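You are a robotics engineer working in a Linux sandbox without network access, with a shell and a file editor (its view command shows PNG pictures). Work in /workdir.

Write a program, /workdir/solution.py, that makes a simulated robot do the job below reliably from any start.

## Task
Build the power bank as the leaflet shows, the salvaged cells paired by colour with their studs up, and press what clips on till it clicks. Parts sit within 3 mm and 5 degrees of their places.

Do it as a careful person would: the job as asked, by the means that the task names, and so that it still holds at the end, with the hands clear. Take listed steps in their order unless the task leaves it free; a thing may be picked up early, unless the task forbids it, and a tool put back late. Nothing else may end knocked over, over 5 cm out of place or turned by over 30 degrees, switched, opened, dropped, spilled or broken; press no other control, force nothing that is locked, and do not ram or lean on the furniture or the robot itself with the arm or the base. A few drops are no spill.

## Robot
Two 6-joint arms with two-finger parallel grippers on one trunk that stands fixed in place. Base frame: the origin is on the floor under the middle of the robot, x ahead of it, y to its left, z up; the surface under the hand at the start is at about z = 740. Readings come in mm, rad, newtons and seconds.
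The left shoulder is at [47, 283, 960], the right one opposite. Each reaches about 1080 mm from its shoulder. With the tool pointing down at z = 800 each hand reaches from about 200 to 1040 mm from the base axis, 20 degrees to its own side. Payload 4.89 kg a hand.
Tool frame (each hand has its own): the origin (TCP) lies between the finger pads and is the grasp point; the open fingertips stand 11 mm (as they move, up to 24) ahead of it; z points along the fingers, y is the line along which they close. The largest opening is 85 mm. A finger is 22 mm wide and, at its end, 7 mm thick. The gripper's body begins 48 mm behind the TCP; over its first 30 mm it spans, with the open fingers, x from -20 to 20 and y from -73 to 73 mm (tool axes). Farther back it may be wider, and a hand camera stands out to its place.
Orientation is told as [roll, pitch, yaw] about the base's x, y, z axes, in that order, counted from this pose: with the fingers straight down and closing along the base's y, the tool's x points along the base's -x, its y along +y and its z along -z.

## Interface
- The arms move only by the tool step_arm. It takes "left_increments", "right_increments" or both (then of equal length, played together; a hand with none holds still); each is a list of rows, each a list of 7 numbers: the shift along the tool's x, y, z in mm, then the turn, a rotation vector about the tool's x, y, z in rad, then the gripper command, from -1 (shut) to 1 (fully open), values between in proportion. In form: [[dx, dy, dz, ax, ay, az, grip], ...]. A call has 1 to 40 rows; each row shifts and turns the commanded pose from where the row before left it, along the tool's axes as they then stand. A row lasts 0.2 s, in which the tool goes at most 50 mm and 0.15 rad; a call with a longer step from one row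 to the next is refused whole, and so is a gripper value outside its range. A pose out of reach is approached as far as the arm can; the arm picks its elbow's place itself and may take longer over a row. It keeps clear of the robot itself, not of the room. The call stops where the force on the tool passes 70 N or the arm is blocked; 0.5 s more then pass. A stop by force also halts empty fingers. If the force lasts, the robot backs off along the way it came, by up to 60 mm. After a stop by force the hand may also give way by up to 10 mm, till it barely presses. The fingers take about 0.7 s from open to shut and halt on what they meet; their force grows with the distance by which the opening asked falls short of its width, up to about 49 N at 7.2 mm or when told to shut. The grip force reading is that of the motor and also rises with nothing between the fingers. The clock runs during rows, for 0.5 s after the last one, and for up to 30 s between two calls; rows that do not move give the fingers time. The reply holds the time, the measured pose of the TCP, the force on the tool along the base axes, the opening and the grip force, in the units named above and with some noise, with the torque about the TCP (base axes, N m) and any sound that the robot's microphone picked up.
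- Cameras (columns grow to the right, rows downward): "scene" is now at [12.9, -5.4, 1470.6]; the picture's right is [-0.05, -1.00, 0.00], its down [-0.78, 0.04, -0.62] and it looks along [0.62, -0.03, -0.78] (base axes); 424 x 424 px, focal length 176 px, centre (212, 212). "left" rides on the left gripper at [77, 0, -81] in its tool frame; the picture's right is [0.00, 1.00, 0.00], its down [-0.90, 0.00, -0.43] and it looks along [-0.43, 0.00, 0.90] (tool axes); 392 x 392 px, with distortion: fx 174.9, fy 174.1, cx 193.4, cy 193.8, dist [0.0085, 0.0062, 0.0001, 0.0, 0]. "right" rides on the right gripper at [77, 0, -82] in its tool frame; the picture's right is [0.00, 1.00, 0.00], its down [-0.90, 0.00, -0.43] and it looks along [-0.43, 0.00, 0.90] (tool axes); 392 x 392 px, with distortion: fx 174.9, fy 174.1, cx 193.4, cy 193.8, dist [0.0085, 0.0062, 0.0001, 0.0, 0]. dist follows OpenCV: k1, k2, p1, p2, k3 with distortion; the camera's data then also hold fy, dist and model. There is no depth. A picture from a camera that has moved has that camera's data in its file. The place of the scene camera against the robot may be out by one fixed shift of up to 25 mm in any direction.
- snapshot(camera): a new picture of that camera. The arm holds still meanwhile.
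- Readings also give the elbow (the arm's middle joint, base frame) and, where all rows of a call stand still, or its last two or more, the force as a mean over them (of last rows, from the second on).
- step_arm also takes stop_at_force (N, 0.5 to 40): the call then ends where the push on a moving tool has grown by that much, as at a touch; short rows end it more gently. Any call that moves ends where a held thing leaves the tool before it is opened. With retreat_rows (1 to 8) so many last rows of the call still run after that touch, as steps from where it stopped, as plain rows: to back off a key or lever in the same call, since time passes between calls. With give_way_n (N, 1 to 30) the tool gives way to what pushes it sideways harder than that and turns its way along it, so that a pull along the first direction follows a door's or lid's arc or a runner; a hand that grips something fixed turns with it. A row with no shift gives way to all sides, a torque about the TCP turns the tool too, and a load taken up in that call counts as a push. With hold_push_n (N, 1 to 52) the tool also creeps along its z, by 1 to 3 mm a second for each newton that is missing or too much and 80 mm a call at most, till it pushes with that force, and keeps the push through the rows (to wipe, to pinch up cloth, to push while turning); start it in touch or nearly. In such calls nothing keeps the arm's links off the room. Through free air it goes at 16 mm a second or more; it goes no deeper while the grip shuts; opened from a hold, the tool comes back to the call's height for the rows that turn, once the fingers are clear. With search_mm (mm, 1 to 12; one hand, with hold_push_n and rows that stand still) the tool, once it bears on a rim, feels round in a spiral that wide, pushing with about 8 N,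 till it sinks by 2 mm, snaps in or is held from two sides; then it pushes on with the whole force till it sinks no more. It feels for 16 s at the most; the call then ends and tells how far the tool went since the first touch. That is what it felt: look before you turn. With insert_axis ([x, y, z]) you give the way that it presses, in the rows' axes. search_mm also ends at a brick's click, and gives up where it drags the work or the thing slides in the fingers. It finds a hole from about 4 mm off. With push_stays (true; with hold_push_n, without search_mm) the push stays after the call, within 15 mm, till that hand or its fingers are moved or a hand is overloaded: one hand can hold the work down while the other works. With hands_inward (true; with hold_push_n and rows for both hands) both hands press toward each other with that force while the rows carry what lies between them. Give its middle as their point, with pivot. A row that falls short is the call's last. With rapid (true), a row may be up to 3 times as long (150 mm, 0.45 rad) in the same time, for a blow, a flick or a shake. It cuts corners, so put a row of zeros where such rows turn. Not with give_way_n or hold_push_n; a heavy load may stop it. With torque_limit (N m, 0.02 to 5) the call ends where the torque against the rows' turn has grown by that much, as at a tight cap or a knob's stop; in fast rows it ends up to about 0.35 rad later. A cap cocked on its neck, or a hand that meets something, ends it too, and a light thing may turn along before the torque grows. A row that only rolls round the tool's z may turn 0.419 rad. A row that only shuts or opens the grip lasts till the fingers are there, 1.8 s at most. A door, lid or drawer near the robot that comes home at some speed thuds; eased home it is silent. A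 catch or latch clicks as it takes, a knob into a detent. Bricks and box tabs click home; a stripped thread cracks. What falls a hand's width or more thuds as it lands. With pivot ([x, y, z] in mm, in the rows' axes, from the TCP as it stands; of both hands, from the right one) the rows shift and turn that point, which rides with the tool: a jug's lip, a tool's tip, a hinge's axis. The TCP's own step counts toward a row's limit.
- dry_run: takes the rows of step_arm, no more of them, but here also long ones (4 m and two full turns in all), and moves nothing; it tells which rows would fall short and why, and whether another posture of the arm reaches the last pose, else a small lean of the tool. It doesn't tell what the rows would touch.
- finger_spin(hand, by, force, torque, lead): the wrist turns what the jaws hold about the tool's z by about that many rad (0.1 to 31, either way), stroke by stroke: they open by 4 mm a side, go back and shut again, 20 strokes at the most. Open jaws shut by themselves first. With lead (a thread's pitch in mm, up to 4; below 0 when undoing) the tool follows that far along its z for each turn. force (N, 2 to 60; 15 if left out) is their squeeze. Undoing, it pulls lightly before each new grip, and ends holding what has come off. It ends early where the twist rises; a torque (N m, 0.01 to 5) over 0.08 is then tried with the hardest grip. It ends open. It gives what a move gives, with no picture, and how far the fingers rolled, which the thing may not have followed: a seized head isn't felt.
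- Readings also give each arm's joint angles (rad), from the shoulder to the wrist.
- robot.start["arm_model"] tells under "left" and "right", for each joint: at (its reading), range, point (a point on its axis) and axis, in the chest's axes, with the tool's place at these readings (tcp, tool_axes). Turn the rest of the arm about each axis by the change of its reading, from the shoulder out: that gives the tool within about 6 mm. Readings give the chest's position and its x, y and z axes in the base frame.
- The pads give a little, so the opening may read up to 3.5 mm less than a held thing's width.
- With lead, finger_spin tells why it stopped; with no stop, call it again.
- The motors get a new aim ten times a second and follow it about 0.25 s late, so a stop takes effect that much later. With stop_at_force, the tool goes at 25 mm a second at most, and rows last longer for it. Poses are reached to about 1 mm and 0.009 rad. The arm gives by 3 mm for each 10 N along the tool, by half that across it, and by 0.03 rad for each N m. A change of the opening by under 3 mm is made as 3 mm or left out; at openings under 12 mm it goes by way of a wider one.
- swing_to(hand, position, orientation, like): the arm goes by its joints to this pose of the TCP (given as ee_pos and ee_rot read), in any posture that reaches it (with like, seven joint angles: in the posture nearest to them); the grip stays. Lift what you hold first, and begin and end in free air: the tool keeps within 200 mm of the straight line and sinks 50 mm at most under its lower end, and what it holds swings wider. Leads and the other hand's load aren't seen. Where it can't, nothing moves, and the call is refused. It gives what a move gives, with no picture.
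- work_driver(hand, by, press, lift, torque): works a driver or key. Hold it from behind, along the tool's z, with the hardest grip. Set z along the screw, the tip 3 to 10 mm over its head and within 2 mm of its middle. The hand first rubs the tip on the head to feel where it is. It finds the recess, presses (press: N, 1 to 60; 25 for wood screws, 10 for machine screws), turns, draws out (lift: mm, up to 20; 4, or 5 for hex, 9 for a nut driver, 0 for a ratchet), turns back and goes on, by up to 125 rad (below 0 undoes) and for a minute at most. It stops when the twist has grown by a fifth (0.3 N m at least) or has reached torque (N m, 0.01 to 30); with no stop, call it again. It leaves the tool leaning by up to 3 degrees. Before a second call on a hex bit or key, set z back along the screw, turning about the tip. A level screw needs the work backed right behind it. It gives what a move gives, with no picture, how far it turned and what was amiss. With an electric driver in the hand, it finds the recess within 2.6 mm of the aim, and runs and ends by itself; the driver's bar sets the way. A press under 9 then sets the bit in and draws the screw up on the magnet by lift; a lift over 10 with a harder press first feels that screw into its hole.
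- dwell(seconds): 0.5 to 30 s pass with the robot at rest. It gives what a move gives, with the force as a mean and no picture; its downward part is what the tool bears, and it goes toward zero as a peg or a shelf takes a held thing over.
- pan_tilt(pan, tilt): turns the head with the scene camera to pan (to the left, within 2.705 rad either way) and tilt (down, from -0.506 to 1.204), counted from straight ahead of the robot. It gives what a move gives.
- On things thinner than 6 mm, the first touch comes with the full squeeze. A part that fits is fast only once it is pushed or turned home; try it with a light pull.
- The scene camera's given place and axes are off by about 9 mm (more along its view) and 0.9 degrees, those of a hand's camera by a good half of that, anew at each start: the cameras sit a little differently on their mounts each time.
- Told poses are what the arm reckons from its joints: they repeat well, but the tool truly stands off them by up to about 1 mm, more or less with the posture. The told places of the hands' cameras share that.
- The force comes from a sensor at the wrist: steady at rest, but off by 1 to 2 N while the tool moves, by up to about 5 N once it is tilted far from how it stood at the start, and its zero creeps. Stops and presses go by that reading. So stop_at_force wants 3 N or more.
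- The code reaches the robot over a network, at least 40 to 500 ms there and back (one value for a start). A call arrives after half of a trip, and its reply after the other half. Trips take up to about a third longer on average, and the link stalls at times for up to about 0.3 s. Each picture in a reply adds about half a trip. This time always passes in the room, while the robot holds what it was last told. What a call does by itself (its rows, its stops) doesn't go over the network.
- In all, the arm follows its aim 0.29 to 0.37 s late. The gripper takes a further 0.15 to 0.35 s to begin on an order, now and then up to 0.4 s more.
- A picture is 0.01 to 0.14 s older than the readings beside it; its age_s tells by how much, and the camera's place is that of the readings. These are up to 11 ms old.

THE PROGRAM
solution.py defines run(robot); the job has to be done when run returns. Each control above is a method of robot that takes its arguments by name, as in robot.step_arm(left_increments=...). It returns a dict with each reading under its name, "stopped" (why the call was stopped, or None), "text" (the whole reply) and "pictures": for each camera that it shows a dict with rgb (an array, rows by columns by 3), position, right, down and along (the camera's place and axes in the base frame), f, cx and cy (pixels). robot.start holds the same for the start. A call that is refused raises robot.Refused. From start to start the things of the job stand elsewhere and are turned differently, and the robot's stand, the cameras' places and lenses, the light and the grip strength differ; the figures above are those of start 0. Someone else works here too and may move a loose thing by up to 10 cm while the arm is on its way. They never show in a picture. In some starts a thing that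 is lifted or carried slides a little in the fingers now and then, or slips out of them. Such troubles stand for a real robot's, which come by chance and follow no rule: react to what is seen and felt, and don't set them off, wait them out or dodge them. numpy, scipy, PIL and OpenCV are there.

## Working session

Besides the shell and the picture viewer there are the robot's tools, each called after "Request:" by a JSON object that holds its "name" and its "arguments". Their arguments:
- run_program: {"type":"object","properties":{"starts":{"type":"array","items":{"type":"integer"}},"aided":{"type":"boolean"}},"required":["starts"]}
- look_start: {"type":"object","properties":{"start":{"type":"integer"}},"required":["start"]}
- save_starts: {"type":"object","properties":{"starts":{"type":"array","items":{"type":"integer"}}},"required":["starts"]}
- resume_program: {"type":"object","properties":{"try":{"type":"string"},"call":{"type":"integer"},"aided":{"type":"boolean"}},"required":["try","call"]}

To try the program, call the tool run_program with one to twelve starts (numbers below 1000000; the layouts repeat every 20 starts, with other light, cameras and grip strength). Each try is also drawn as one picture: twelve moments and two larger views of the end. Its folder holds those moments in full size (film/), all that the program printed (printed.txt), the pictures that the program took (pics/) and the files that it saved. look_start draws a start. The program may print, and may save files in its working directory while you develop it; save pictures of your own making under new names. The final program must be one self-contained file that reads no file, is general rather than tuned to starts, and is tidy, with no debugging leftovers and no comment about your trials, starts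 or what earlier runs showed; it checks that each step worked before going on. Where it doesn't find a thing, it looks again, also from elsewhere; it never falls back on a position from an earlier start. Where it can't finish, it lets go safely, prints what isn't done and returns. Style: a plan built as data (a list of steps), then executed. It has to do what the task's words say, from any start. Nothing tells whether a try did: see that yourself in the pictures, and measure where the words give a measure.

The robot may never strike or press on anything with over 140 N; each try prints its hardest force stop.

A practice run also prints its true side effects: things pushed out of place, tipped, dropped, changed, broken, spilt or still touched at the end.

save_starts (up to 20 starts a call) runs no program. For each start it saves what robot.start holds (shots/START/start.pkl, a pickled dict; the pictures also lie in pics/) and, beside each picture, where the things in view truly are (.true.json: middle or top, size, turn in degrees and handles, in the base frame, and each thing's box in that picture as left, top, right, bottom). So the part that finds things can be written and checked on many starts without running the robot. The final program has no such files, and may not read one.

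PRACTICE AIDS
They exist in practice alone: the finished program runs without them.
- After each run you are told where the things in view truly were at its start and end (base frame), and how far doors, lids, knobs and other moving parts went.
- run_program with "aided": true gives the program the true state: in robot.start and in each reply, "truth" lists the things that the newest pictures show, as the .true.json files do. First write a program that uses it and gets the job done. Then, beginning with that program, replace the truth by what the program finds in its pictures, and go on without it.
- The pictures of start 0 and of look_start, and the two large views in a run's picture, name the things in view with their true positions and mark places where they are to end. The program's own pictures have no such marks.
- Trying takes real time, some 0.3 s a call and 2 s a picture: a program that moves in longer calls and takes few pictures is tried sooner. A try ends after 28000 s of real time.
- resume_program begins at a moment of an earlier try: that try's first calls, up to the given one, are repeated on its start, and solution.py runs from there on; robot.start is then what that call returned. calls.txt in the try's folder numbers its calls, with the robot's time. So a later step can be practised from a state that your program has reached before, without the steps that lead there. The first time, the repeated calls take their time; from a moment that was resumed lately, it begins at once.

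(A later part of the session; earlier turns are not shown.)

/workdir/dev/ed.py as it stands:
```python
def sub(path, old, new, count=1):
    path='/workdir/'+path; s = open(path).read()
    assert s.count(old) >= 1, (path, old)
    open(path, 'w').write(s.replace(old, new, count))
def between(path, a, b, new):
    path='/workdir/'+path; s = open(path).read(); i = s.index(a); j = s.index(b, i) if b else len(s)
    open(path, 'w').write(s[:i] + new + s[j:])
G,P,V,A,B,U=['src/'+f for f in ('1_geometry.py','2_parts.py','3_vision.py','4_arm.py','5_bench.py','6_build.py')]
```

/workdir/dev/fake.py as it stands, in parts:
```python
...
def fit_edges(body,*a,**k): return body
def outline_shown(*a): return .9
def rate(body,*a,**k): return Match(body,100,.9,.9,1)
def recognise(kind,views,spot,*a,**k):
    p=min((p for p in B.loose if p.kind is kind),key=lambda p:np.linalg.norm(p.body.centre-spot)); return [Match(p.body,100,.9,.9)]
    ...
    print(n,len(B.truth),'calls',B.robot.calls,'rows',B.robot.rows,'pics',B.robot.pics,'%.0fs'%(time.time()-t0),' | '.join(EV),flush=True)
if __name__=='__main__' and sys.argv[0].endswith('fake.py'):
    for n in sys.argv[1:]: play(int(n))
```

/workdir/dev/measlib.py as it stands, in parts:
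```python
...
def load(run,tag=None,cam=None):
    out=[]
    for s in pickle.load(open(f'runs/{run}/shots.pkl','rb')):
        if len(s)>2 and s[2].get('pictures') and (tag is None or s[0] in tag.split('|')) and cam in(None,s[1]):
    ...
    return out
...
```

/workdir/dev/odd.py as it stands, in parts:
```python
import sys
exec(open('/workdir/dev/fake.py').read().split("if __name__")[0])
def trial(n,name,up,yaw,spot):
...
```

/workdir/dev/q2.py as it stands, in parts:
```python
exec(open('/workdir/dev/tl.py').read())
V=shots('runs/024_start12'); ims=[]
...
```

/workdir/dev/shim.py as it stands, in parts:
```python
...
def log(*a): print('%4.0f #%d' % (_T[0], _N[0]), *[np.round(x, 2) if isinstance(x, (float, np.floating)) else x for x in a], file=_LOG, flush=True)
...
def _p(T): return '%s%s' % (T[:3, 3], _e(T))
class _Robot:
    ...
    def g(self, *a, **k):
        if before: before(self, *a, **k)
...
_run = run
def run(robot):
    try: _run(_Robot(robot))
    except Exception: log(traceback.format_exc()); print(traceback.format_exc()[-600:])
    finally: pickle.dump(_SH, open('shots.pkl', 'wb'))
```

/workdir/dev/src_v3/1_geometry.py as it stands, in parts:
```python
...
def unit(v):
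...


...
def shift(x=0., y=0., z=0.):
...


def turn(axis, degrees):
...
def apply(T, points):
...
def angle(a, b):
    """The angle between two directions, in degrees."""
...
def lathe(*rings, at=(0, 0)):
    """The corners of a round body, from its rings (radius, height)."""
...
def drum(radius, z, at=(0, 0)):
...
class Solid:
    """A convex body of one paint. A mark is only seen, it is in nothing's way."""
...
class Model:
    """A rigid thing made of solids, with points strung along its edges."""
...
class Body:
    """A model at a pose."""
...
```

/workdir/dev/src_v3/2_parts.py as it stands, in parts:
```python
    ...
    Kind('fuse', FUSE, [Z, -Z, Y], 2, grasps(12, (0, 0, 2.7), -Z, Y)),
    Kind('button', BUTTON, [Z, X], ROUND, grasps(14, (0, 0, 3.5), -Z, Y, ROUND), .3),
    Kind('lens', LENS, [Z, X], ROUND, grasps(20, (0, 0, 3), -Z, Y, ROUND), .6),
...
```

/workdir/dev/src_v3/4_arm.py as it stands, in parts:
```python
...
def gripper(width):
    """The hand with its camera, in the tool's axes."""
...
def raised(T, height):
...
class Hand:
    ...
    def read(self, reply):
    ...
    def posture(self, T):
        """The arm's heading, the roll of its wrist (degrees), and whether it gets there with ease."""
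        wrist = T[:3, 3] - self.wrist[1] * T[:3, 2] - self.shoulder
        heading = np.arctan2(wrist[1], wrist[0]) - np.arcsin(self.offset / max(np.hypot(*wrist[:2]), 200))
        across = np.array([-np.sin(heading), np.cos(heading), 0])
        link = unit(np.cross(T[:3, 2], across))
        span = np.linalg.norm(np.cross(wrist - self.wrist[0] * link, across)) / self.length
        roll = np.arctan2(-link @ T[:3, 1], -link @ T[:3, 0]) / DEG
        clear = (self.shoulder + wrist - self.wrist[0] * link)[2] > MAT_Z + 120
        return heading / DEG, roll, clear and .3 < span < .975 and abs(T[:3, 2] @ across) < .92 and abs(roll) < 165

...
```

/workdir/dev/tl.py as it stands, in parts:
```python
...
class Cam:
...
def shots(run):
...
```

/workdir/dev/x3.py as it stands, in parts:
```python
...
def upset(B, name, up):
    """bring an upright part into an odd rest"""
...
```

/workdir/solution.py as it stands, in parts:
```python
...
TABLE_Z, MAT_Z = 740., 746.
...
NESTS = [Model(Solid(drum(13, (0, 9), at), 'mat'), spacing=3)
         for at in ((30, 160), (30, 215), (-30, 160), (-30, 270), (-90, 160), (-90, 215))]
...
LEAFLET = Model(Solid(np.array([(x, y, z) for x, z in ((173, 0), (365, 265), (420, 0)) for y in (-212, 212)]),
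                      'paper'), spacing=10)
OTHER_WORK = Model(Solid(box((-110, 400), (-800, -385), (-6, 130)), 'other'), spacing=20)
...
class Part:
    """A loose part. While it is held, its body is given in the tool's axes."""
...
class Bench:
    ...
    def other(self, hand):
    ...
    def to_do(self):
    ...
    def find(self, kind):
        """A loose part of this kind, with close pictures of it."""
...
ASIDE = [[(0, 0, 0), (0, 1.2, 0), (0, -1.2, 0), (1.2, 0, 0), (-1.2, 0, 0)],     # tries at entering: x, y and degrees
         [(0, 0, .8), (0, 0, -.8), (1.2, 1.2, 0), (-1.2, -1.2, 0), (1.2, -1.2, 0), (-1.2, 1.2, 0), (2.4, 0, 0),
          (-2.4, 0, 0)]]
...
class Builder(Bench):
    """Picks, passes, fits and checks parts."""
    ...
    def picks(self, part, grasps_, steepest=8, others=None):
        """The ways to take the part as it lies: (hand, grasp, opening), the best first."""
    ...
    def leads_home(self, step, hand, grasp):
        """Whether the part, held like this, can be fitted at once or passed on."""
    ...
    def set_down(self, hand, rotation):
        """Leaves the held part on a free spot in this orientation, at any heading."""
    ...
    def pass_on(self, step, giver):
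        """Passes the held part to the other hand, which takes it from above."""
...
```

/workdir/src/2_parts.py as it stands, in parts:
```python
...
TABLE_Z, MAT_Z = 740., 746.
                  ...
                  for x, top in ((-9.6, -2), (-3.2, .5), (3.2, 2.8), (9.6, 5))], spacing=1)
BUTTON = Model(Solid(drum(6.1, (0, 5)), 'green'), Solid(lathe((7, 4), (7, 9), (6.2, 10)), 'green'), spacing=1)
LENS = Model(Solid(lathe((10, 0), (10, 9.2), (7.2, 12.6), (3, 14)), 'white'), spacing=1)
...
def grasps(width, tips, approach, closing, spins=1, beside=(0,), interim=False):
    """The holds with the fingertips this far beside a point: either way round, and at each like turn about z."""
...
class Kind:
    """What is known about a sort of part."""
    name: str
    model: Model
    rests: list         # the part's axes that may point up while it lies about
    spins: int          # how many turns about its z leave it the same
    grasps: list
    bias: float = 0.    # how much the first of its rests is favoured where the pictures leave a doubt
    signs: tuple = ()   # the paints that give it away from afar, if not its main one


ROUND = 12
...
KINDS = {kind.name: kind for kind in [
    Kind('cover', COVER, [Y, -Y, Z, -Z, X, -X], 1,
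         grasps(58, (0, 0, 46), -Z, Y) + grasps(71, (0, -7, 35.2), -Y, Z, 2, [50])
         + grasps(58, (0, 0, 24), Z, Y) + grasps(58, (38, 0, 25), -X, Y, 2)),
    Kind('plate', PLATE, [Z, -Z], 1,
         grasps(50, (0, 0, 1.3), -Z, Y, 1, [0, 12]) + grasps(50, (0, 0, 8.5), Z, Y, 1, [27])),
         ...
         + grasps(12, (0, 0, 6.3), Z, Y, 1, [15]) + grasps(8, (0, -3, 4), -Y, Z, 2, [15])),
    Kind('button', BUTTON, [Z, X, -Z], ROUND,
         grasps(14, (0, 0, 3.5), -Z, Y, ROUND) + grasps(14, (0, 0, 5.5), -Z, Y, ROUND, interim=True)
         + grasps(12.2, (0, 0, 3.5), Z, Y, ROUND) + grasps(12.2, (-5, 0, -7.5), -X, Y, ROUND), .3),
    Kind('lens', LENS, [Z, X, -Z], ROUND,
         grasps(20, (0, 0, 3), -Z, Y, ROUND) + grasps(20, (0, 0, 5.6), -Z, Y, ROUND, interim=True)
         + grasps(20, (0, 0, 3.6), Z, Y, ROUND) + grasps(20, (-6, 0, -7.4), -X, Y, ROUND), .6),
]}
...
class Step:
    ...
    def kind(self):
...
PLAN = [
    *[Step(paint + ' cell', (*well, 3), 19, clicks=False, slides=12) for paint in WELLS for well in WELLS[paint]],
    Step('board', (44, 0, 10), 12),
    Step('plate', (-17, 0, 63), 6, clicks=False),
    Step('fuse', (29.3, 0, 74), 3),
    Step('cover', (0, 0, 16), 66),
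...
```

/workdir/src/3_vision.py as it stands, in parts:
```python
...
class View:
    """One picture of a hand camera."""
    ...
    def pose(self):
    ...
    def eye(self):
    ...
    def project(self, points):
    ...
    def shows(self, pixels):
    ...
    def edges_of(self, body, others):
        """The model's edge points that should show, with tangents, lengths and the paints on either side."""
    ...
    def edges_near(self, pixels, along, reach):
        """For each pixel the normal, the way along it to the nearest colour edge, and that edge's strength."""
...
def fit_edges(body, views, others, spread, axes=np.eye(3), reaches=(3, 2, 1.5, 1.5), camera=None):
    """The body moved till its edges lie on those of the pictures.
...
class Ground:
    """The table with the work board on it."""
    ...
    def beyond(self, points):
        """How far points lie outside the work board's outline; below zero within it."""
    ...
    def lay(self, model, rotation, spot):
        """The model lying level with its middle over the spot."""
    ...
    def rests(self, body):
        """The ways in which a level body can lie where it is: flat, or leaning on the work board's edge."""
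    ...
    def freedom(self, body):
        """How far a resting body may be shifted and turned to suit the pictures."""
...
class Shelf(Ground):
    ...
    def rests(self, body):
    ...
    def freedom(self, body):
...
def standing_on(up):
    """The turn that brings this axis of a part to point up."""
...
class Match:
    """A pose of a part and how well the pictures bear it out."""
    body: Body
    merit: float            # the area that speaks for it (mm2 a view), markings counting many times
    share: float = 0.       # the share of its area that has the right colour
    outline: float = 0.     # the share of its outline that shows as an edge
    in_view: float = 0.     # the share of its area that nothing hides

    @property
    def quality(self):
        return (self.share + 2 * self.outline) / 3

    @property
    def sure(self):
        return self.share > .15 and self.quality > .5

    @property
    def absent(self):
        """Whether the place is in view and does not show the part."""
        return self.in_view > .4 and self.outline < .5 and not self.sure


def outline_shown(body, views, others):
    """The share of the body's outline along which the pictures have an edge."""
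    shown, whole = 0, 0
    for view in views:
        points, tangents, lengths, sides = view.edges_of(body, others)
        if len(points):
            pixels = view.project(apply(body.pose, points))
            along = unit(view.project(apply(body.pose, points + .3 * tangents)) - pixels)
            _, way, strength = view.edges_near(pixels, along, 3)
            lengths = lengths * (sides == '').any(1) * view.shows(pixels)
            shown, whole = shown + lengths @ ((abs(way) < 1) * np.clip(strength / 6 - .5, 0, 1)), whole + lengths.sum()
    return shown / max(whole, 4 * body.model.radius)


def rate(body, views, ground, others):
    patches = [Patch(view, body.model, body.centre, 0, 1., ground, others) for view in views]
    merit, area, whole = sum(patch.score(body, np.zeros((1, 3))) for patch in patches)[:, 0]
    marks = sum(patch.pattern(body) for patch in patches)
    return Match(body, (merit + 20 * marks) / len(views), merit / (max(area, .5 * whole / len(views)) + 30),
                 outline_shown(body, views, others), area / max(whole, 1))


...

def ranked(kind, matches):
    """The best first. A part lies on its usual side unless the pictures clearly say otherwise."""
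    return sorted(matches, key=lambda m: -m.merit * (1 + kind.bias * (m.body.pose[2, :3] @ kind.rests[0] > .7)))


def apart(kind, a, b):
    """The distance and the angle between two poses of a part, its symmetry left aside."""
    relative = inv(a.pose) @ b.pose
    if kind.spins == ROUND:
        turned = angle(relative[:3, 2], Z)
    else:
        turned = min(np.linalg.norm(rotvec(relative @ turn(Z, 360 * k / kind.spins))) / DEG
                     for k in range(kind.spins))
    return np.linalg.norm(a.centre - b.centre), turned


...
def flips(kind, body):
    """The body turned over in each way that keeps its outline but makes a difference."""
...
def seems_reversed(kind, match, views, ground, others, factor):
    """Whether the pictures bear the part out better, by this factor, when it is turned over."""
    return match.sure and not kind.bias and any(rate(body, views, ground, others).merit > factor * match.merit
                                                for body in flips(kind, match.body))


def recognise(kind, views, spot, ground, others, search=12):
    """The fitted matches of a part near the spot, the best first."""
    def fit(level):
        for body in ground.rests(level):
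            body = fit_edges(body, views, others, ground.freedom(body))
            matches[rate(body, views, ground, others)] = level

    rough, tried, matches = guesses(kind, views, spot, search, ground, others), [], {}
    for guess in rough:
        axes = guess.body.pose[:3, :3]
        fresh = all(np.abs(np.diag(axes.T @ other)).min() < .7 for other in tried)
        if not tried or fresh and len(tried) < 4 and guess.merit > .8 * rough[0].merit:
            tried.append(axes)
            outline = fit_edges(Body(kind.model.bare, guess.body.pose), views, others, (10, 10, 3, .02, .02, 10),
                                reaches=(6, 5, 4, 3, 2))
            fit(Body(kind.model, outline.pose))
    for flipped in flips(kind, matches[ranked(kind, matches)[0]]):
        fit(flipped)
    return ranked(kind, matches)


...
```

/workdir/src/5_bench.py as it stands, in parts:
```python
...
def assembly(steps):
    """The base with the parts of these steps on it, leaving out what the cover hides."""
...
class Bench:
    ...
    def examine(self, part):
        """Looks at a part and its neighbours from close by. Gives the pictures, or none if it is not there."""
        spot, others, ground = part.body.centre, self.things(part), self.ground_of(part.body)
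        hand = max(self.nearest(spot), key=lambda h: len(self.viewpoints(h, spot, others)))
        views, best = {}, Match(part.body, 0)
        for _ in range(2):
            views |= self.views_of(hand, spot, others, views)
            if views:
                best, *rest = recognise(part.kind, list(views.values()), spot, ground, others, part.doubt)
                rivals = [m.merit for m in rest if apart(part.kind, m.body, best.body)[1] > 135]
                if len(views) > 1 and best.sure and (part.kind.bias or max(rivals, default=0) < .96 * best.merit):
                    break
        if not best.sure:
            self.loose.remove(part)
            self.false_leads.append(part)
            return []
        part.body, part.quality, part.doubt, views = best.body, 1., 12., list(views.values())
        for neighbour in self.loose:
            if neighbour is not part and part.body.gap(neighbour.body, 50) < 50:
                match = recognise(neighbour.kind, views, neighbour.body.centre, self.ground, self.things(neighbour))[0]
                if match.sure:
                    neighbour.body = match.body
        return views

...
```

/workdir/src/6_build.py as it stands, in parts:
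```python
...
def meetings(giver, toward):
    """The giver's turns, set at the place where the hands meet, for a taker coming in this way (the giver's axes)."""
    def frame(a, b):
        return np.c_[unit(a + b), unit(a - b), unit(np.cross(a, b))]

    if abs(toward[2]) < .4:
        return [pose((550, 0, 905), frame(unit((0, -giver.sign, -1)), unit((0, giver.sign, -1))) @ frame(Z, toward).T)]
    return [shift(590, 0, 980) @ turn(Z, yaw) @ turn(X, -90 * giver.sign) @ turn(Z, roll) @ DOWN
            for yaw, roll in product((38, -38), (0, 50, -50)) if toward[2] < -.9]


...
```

View /workdir/v/a.png

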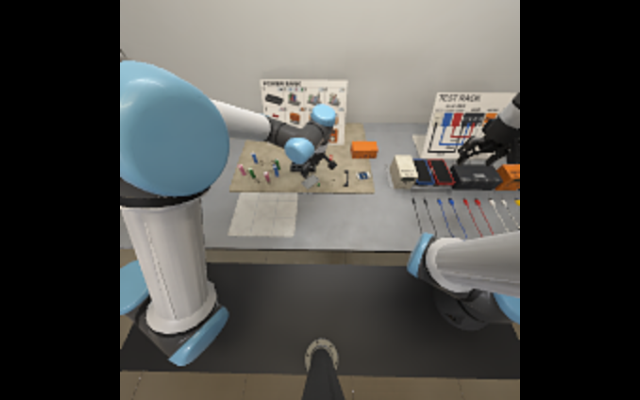

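```bash
cd /workdir
cat > /tmp/e.py <<'E'
exec(open('/workdir/dev/ed.py').read())
sub(U,"shift(590, 0, 980)","shift(590, 0, 1045)")
sub(A,"> MAT_Z + 120","> MAT_Z + 160")
sub(P,"BUTTON = Model(Solid(drum(6.1, (0, 5)), 'green'), Solid(lathe((7, 4), (7, 9), (6.2, 10)), 'green'), spacing=1)","BUTTON = Model(Solid(lathe((7, 0), (7, 9), (6.2, 10)), 'green'), spacing=1)")
sub(P,"+ grasps(12.2, (0, 0, 3.5), Z, Y, ROUND) + grasps(12.2, (-5, 0, -7.5), -X, Y, ROUND)","+ grasps(14, (0, 0, 3.7), Z, Y, ROUND) + grasps(14, (-5, 0, -7.4), -X, Y, ROUND)")
E
python3 /tmp/e.py; cat > dev/q3.py <<'E'
exec(open('/workdir/dev/tl.py').read())
import re
cases=[]
for run in sorted(glob.glob('runs/018*')+glob.glob('runs/021*')+glob.glob('runs/02[34]*')):
    L=open(run+'/log.txt').read(); S=None
    for m in re.finditer(r'#(\d+) (?:examine (button|lens) (2)|STUDY (button|lens) \[.*?\] (\d+) 2)',L):
        S=S or shots(run); n=int(m[1]); name=m[2] or m[4]
        V=[v for v in S if v.n<=n][-2:]; t=[t for t in V[0].d['truth'] if name in t['name']]
        if not t: continue
        others=[V[0].work]+[b for b in V[0].loose if b.model is not KINDS[name].model]
        cases.append(dict(run=run[5:],n=n,name=name,d=m[5] or 185,t=t[0],views=[v.d for v in V]))
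pickle.dump(cases,open('dev/round.pkl','wb')); print(len(cases))
E
python3 dev/q3.py; cat > dev/q4.py <<'E'
exec(open('/workdir/dev/tl.py').read())
def mk(d):
    c=Cam(); c.mount,c.white=d['mount'],d['white']; c.tint=d.get('tint',np.zeros(3)); v=View(d['pic'],c); v.rgb=d['pic']['rgb']; v.d=d
    v.hands=[Body(gripper(round(w)),T) for T,w in d['hands']]; return v
def crisp(body,views,others,s=.5):
    shown=whole=0
    for view in views:
        points,tangents,lengths,sides=view.edges_of(body,others)
        if len(points):
            pixels=view.project(apply(body.pose,points)); along=unit(view.project(apply(body.pose,points+.3*tangents))-pixels)
            _,way,strength=view.edges_near(pixels,along,3)
            shown+=lengths@(np.exp(-(way/s)**2)*np.clip(strength/6-.5,0,1)); whole+=lengths.sum()
    return shown/max(whole,1)
CASES=pickle.load(open('dev/round.pkl','rb'))
def hyps(c):
    V=[mk(d) for d in c['views']]; d=V[0].d; g=Ground(d['origin']); k=KINDS[c['name']]
    others=[Body(assembly(tuple(PLAN[:d['done']])),d['base'])]+[Body(KINDS[n].model,T) for n,T in d['loose'] if n!=c['name']]
    out=[]
    for up in k.rests:
        H=[]
        for yaw in (range(0,360,30) if up[0] else [0]):
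            b=g.lay(k.model,turn(Z,yaw)@standing_on(up),np.array(c['t']['centre'])+[.7,-.7,0])
            for b in g.rests(b):
                b=fit_edges(b,V,others,g.freedom(b)); H.append((crisp(b,V,others),b))
        out.append(max(H,key=lambda h:h[0]))
    return V,out
if __name__=='__main__' and 'q4' in sys.argv[0]:
  for c in CASES:
    if c['name']==sys.argv[1]:
        V,out=hyps(c); print(c['run'],c['n'],c['d'],'tilt',c['t']['tilt'],' '.join('%.2f'%h[0] for h in out))
E
(python3 dev/q4.py button > v/o1.txt & python3 dev/q4.py lens > v/o2.txt; wait); paste v/o1.txt v/o2.txt | expand -t 50
```

```text
64
018_start1 501 185 tilt 0 0.62 0.50 0.61          018_start1 530 185 tilt 23 0.74 0.44 0.37
018_start10 389 185 tilt 0 0.53 0.52 0.49         018_start1 539 185 tilt 23 0.67 0.42 0.35
018_start10 403 185 tilt 0 0.51 0.51 0.53         018_start1 548 185 tilt 23 0.71 0.42 0.40
018_start10 420 185 tilt 0 0.53 0.50 0.47         018_start1 557 185 tilt 23 0.70 0.42 0.39
018_start10 433 185 tilt 0 0.47 0.51 0.44         018_start2 432 185 tilt 0 0.77 0.30 0.27
018_start2 392 185 tilt 0 0.33 0.44 0.28          018_start3 422 185 tilt 0 0.81 0.40 0.18
018_start2 408 185 tilt 0 0.65 0.45 0.63          018_start4 431 185 tilt 0 0.74 0.33 0.21
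018_start3 379 185 tilt 0 0.63 0.47 0.68          018_start5 465 185 tilt 0 0.74 0.35 0.37
018_start3 393 185 tilt 0 0.67 0.41 0.67          021_start11 485 185 tilt 0 0.68 0.37 0.24
018_start4 398 185 tilt 0 0.60 0.45 0.63          021_start12 367 185 tilt 0 0.62 0.32 0.25
018_start5 432 185 tilt 0 0.63 0.49 0.74          021_start14 398 185 tilt 0 0.68 0.30 0.24
018_start8 436 185 tilt 0 0.69 0.56 0.72          021_start15 421 185 tilt 0 0.76 0.36 0.20
018_start8 445 185 tilt 0 0.73 0.55 0.72          021_start17 406 185 tilt 0 0.64 0.38 0.28
018_start8 459 185 tilt 0 0.77 0.59 0.77          021_start18 485 185 tilt 0 0.84 0.32 0.28
018_start8 476 185 tilt 0 0.71 0.54 0.71          021_start19 457 185 tilt 0 0.65 0.34 0.30
021_start11 430 185 tilt 0 0.73 0.50 0.75         021_start6 386 185 tilt 0 0.76 0.43 0.22
021_start12 342 185 tilt 0 0.64 0.41 0.65         021_start7 439 185 tilt 0 0.75 0.37 0.30
021_start14 372 185 tilt 0 0.64 0.47 0.63         021_start9 412 185 tilt 0 0.74 0.35 0.29
021_start15 349 185 tilt 0 0.57 0.46 0.55         023_start0 134 185 tilt 0 0.71 0.31 0.23
021_start15 389 185 tilt 0 0.59 0.47 0.59         024_start12 95 185 tilt 0 0.62 0.27 0.21
021_start17 376 185 tilt 0 0.67 0.54 0.71         024_start12 122 185 tilt 180 0.39 0.47 0.61
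021_start18 461 185 tilt 0 0.71 0.44 0.71         024_start12 126 135 tilt 180 0.33 0.42 0.66
021_start19 428 185 tilt 0 0.63 0.53 0.68         024_start12 130 185 tilt 180 0.31 0.44 0.61
021_start6 353 185 tilt 0 0.67 0.44 0.69          024_start12 156 185 tilt 0 0.72 0.33 0.22
021_start7 412 185 tilt 0 0.60 0.41 0.58          024_start12 375 185 tilt 0 0.72 0.29 0.21
021_start9 382 185 tilt 0 0.70 0.46 0.73          024_start12 395 185 tilt 0 0.69 0.34 0.21
023_start0 111 185 tilt 0 0.69 0.45 0.71          024_start12 430 185 tilt 90 0.23 0.75 0.18
024_start12 41 185 tilt 0 0.62 0.42 0.59          024_start12 434 135 tilt 90 0.11 0.78 0.24
024_start12 66 185 tilt 0 0.61 0.43 0.61          024_start12 438 185 tilt 90 0.22 0.78 0.24
024_start12 299 185 tilt 0 0.64 0.42 0.63         024_start12 465 185 tilt 0 0.62 0.35 0.24
024_start12 332 185 tilt 92 0.27 0.58 0.29        
024_start12 336 135 tilt 92 0.24 0.54 0.28        
024_start12 340 185 tilt 92 0.35 0.57 0.35        
024_start12 371 185 tilt 0 0.61 0.44 0.57         
```

```bash
cd /workdir && cat > /tmp/e.py <<'E'
exec(open('/workdir/dev/ed.py').read())
sub(P,"    bias: float = 0.    # how much the first of its rests is favoured where the pictures leave a doubt\n","    plain: bool = False     # small, round and unmarked: only its outline tells how it lies\n")
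sub(P,"ROUND), .3),","ROUND), plain=True),")
sub(P,"ROUND), .6),","ROUND), plain=True),")
sub(P,"Kind('button', BUTTON, [Z, X, -Z]","Kind('button', BUTTON, [Z, X]")
sub(V,"    in_view: float = 0.     # the share of its area that nothing hides\n","    crisp: float = 0.       # the share of its outline that an edge follows very closely\n    in_view: float = 0.     # the share of its area that nothing hides\n")
between(V,"def outline_shown","def rate(",'''def outline_shown(body, views, others):
    """The shares of the body's outline along which the pictures have an edge: near by, and right on it."""
    shown, whole = np.zeros(2), 0
    for view in views:
        points, tangents, lengths, sides = view.edges_of(body, others)
        if len(points):
            pixels = view.project(apply(body.pose, points))
            along = unit(view.project(apply(body.pose, points + .3 * tangents)) - pixels)
            _, way, strength = view.edges_near(pixels, along, 3)
            lengths = lengths * (sides == '').any(1) * view.shows(pixels)
            shown += [abs(way) < 1, np.exp(-4 * way ** 2)] @ (lengths * np.clip(strength / 6 - .5, 0, 1))
            whole += lengths.sum()
    return shown / max(whole, 4 * body.model.radius)


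''')
sub(V,"                 outline_shown(body, views, others), area","                 *outline_shown(body, views, others), area")
between(V,"def ranked(","def apart(",'''def ranked(kind, matches):
    """The best first. A plain part stands upright unless the pictures clearly say otherwise."""
    def worth(match):
        return (match.crisp or match.merit) * (1 + .35 * (match.body.pose[2, 2] > .7)) if kind.plain else match.merit

    return sorted(matches, key=worth, reverse=True)


''')
sub(V,"not kind.bias and","not kind.plain and")
sub(V,"        if not tried or fresh and","        if not tried or kind.plain or fresh and")
sub(B,"(part.kind.bias or","(part.kind.plain or")
sub('dev/fake.py',"Match(body,100,.9,.9,1)","Match(body,100,.9,.9,.9,1)")
E
python3 /tmp/e.py; grep -n "bias" src/*.py; cat > dev/q5.py <<'E'
import sys
exec(open('/workdir/dev/q4.py').read().split("if __name__")[0])
bad=0;tt=0
for c in CASES:
    if c['name']!=sys.argv[1]: continue
    V=[mk(d) for d in c['views']]; d=V[0].d; g=Ground(d['origin']); k=KINDS[c['name']]
    others=[Body(assembly(tuple(PLAN[:d['done']])),d['base'])]+[Body(KINDS[n].model,T) for n,T in d['loose'] if n!=c['name']]
    t0=time.time(); M=recognise(k,V,np.array(c['t']['centre'])+[3,-2,0],g,others); tt=max(tt,time.time()-t0)
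    tilt=angle(M[0].body.pose[:3,2],Z); e=M[0].body.centre-c['t']['centre']
    riv=next(m for m in M if abs(angle(m.body.pose[:3,2],Z)%179-tilt%179)>45)
    if abs(tilt-c['t']['tilt'])>6 or not M[0].sure or np.linalg.norm(e)>2 or riv.crisp>.9*M[0].crisp: print(c['run'],c['n'],c['t']['tilt'],round(tilt),e,'%.2f %.2f | %.2f %.2f'%(M[0].share,M[0].outline,M[0].crisp,riv.crisp))
print('max time',tt)
E
(python3 dev/q5.py button > v/o1.txt 2>&1 & python3 dev/q5.py lens > v/o2.txt 2>&1; wait); cat v/o1.txt v/o2.txt
```

```text
018_start10 389 0 0 [-1.21  0.68  0.07] 0.57 0.90 | 0.55 0.59
018_start10 403 0 0 [-0.76  0.3   0.19] 0.59 0.88 | 0.52 0.52
018_start10 420 0 0 [-1.26  0.71  0.07] 0.58 0.91 | 0.55 0.51
018_start10 433 0 0 [-1.02  0.71 -0.  ] 0.60 0.88 | 0.50 0.52
018_start2 392 0 27 [ 0.41 -0.53  1.45] 0.65 0.66 | 0.41 0.50
max time 1.3518319129943848
max time 1.1902389526367188
```

```bash
cd /workdir && cat > /tmp/e.py <<'E'
exec(open('/workdir/dev/ed.py').read())
between(V,"        ways = [shift(z=MAT_Z - body.bottom) @ body.pose] if self","            outward = ",'''        outside = self.beyond(apply(body.pose, model.corners))
        ways = [shift(z=level - body.bottom) @ body.pose
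                for level, may in ((MAT_Z, self.beyond(centre) < 3), (TABLE_Z, outside.min() > -2)) if may]
        if outside.min() < 0 < outside.max():
''')
E
python3 /tmp/e.py; sed -n '/def rests/,/def freedom/p' src/3_vision.py | head -20; python3 dev/q5.py button | tail -2
cat > dev/rs.py <<'E'


def restore(robot, run, start, n):
    """the Builder as it was at call n of an earlier try"""
    S0 = pickle.load(open('/workdir/shots/%d/start.pkl' % (start % 20), 'rb')); st = dict(S0); st.update(robot.start); st['arm_model'] = S0['arm_model']
    R = _Robot(robot); R.start = st; B = Builder(R); _N[0] = n
    S = [d for d in pickle.load(open('/workdir/runs/%s/shots.pkl' % run, 'rb')) if d['n'] <= n]
    for h in B.hands:
        d = [d for d in S if d['side'] == h.side][-1]; h.mount, h.white, h.tint = d['mount'], d['white'], d.get('tint', np.zeros(3))
    d = S[-1]; B.base = d['base']; B.ground = Ground(d['origin']); B.done = list(PLAN[:d['done']]); B.clicked = {s for s in B.done if s.clicks}
    B.fixed = [Body(model, pose(B.ground.origin)) for model in (*NESTS, LEAFLET, OTHER_WORK)]
    B.loose = [Part(KINDS[k], Body(KINDS[k].model, T)) for k, T in d['loose']]
    return B
E
python3 - <<'E'
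s=open('/workdir/dev/x3.py').read().split("JOBS =")[0]
s+='''
def run(robot):
    B = restore(robot, '021_start12', 12, 342)
    try:
        step = B.to_do[0]; log(step.name); kind = step.kind
        upset(B, 'button', X)
        believed = B.loose[-1].body
        part, views = B.find(kind)
        log('found', _p(part.body.pose), 'believed', _p(believed.pose))
        if apart(kind, part.body, believed)[1] < 90: part.body = flips(kind, part.body)[0]
        pick = next(p for p in B.picks(part, kind.grasps, 16) if B.leads_home(step, *p[:2]))
        B.pick(part, views, *pick); B.pass_on(step, pick[0]); B.set_down(B.other(pick[0]), np.eye(4))
        ASIDE[1:] = []
        B.fit(step)
    except Exception as e: log('EXC', repr(e), [f.lineno for f in traceback.extract_tb(e.__traceback__)])
    pickle.dump(_SH, open('shots.pkl', 'wb'))
'''
open('/workdir/dev/x4.py','w').write(s)
E
cat src/*.py dev/shim.py dev/rs.py dev/x4.py > solution.py; python3 -m py_compile solution.py; grep -n "STEP button" -A3 runs/021_start12/log.txt | cut -c1-150
```

```text
    def rests(self, body):
        """The ways in which a level body can lie where it is: flat, or leaning on the work board's edge."""
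        centre, model = body.centre, body.model
        outside = self.beyond(apply(body.pose, model.corners))
        ways = [shift(z=level - body.bottom) @ body.pose
                for level, may in ((MAT_Z, self.beyond(centre) < 3), (TABLE_Z, outside.min() > -2)) if may]
        if outside.min() < 0 < outside.max():
            outward = unit([self.beyond(centre + d) - self.beyond(centre - d) for d in (X, Y, Z)])
            for lean in range(45):
                T = pose(centre) @ turn(np.cross(Z, outward), lean) @ pose(-centre) @ body.pose
                skin = apply(T, model.skin)
                lift = TABLE_Z - skin[:, 2].min()
                if (skin[:, 2] + lift > self.height(skin) - .4).all():
                    ways.append(shift(z=lift) @ T)
                    break
        return [Body(model, T) for T in ways] or [body]

    def freedom(self, body):
    def rests(self, body):
        return [body]
018_start10 433 0 0 [-1.02  0.71 -0.  ] 0.60 0.88 | 0.50 0.52
max time 1.295433759689331
339: 669 #338 ==== STEP button 11
340- 677 #342    rec button 0.76/1.00 [(147, 0), (149, 90), (147, 90)]
341- 677 #342 examine button 2 [763.8 148.3 751.1] [ 0.  -0.   3.9] [([764.0, 147.0, 751.0], -175.0, 0)]
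342- 677 #342 pick l [763.8 148.3 773.7][ 0.  -0.   3.9] 28
```

Request:
{"name": "resume_program", "arguments": {"try": "021_start12", "call": 342, "aided": true}}

```text
start 12: the program ran to its end; ended at 958 s after 127 calls; force stops 0; side effects: none; picture: runs/025_start12/film.png
truly, at the start (base frame, mm): green round cell middle [583.0, 336.0, 778.0], turned -117.0 degrees; green round cell middle [641.0, 224.0, 778.0], turned 21.0 degrees; pink round cell middle [601.0, 387.0, 778.0], turned -10.0 degrees; pink round cell middle [559.0, 260.0, 778.0], turned -90.0 degrees; blue round cell middle [683.0, 344.0, 778.0], turned 150.0 degrees; blue round cell middle [598.0, 225.0, 778.0], turned 79.0 degrees; white contact plate middle [750.0, 248.0, 751.0], turned -25.0 degrees; blue power board middle [598.0, -194.0, 755.0], turned -78.0 degrees; red fuse link middle [514.0, 169.0, 750.0], turned -11.0 degrees; orange power bank cover middle [753.0, -209.0, 775.0], turned -87.0 degrees; charge display middle [746.0, 29.0, 750.0], turned -130.0 degrees; green power button middle [764.0, 147.0, 751.0], turned -175.0 degrees; white torch lens middle [528.0, -156.0, 753.0], turned -90.0 degrees; black carrying handle middle [581.0, -110.0, 752.0], turned -5.0 degrees; black barrel plug middle [458.0, -404.0, 745.0], turned -90.0 degrees; black barrel plug middle [458.0, -456.0, 745.0], turned -90.0 degrees
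truly, at the end (base frame, mm): orange power bank cover middle [652.0, 99.0, 798.0], turned -90.0 degrees; charge display middle [639.0, 133.0, 837.0], turned -90.0 degrees; green power button middle [639.0, 94.0, 837.0], turned -169.0 degrees; white torch lens middle [528.0, -156.0, 753.0], turned -90.0 degrees; black carrying handle middle [581.0, -110.0, 752.0], turned -5.0 degrees; power bank base middle [652.0, 99.0, 757.0], turned -90.0 degrees; beige work board middle [759.0, 100.0, 747.0], turned -90.0 degrees; black barrel plug middle [458.0, -456.0, 745.0], turned -90.0 degrees; leaflet middle [918.0, 100.0, 879.0], turned -90.0 degrees; blue slim plug middle [457.0, -520.0, 744.0], turned -90.0 degrees; black barrel plug middle [458.0, -404.0, 745.0], turned -90.0 degrees; blue wide plug middle [458.0, -572.0, 744.0], turned -90.0 degrees; black lead middle [352.0, -430.0, 742.0]; blue lead middle [352.0, -546.0, 742.0]; red slim plug middle [457.0, -636.0, 744.0], turned -90.0 degrees
solution.py:1836: UserWarning: Gimbal lock detected. Setting third angle to zero since it is not possible to uniquely determine all angles.
  log('found', _p(part.body.pose), 'believed', _p(believed.pose))
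```

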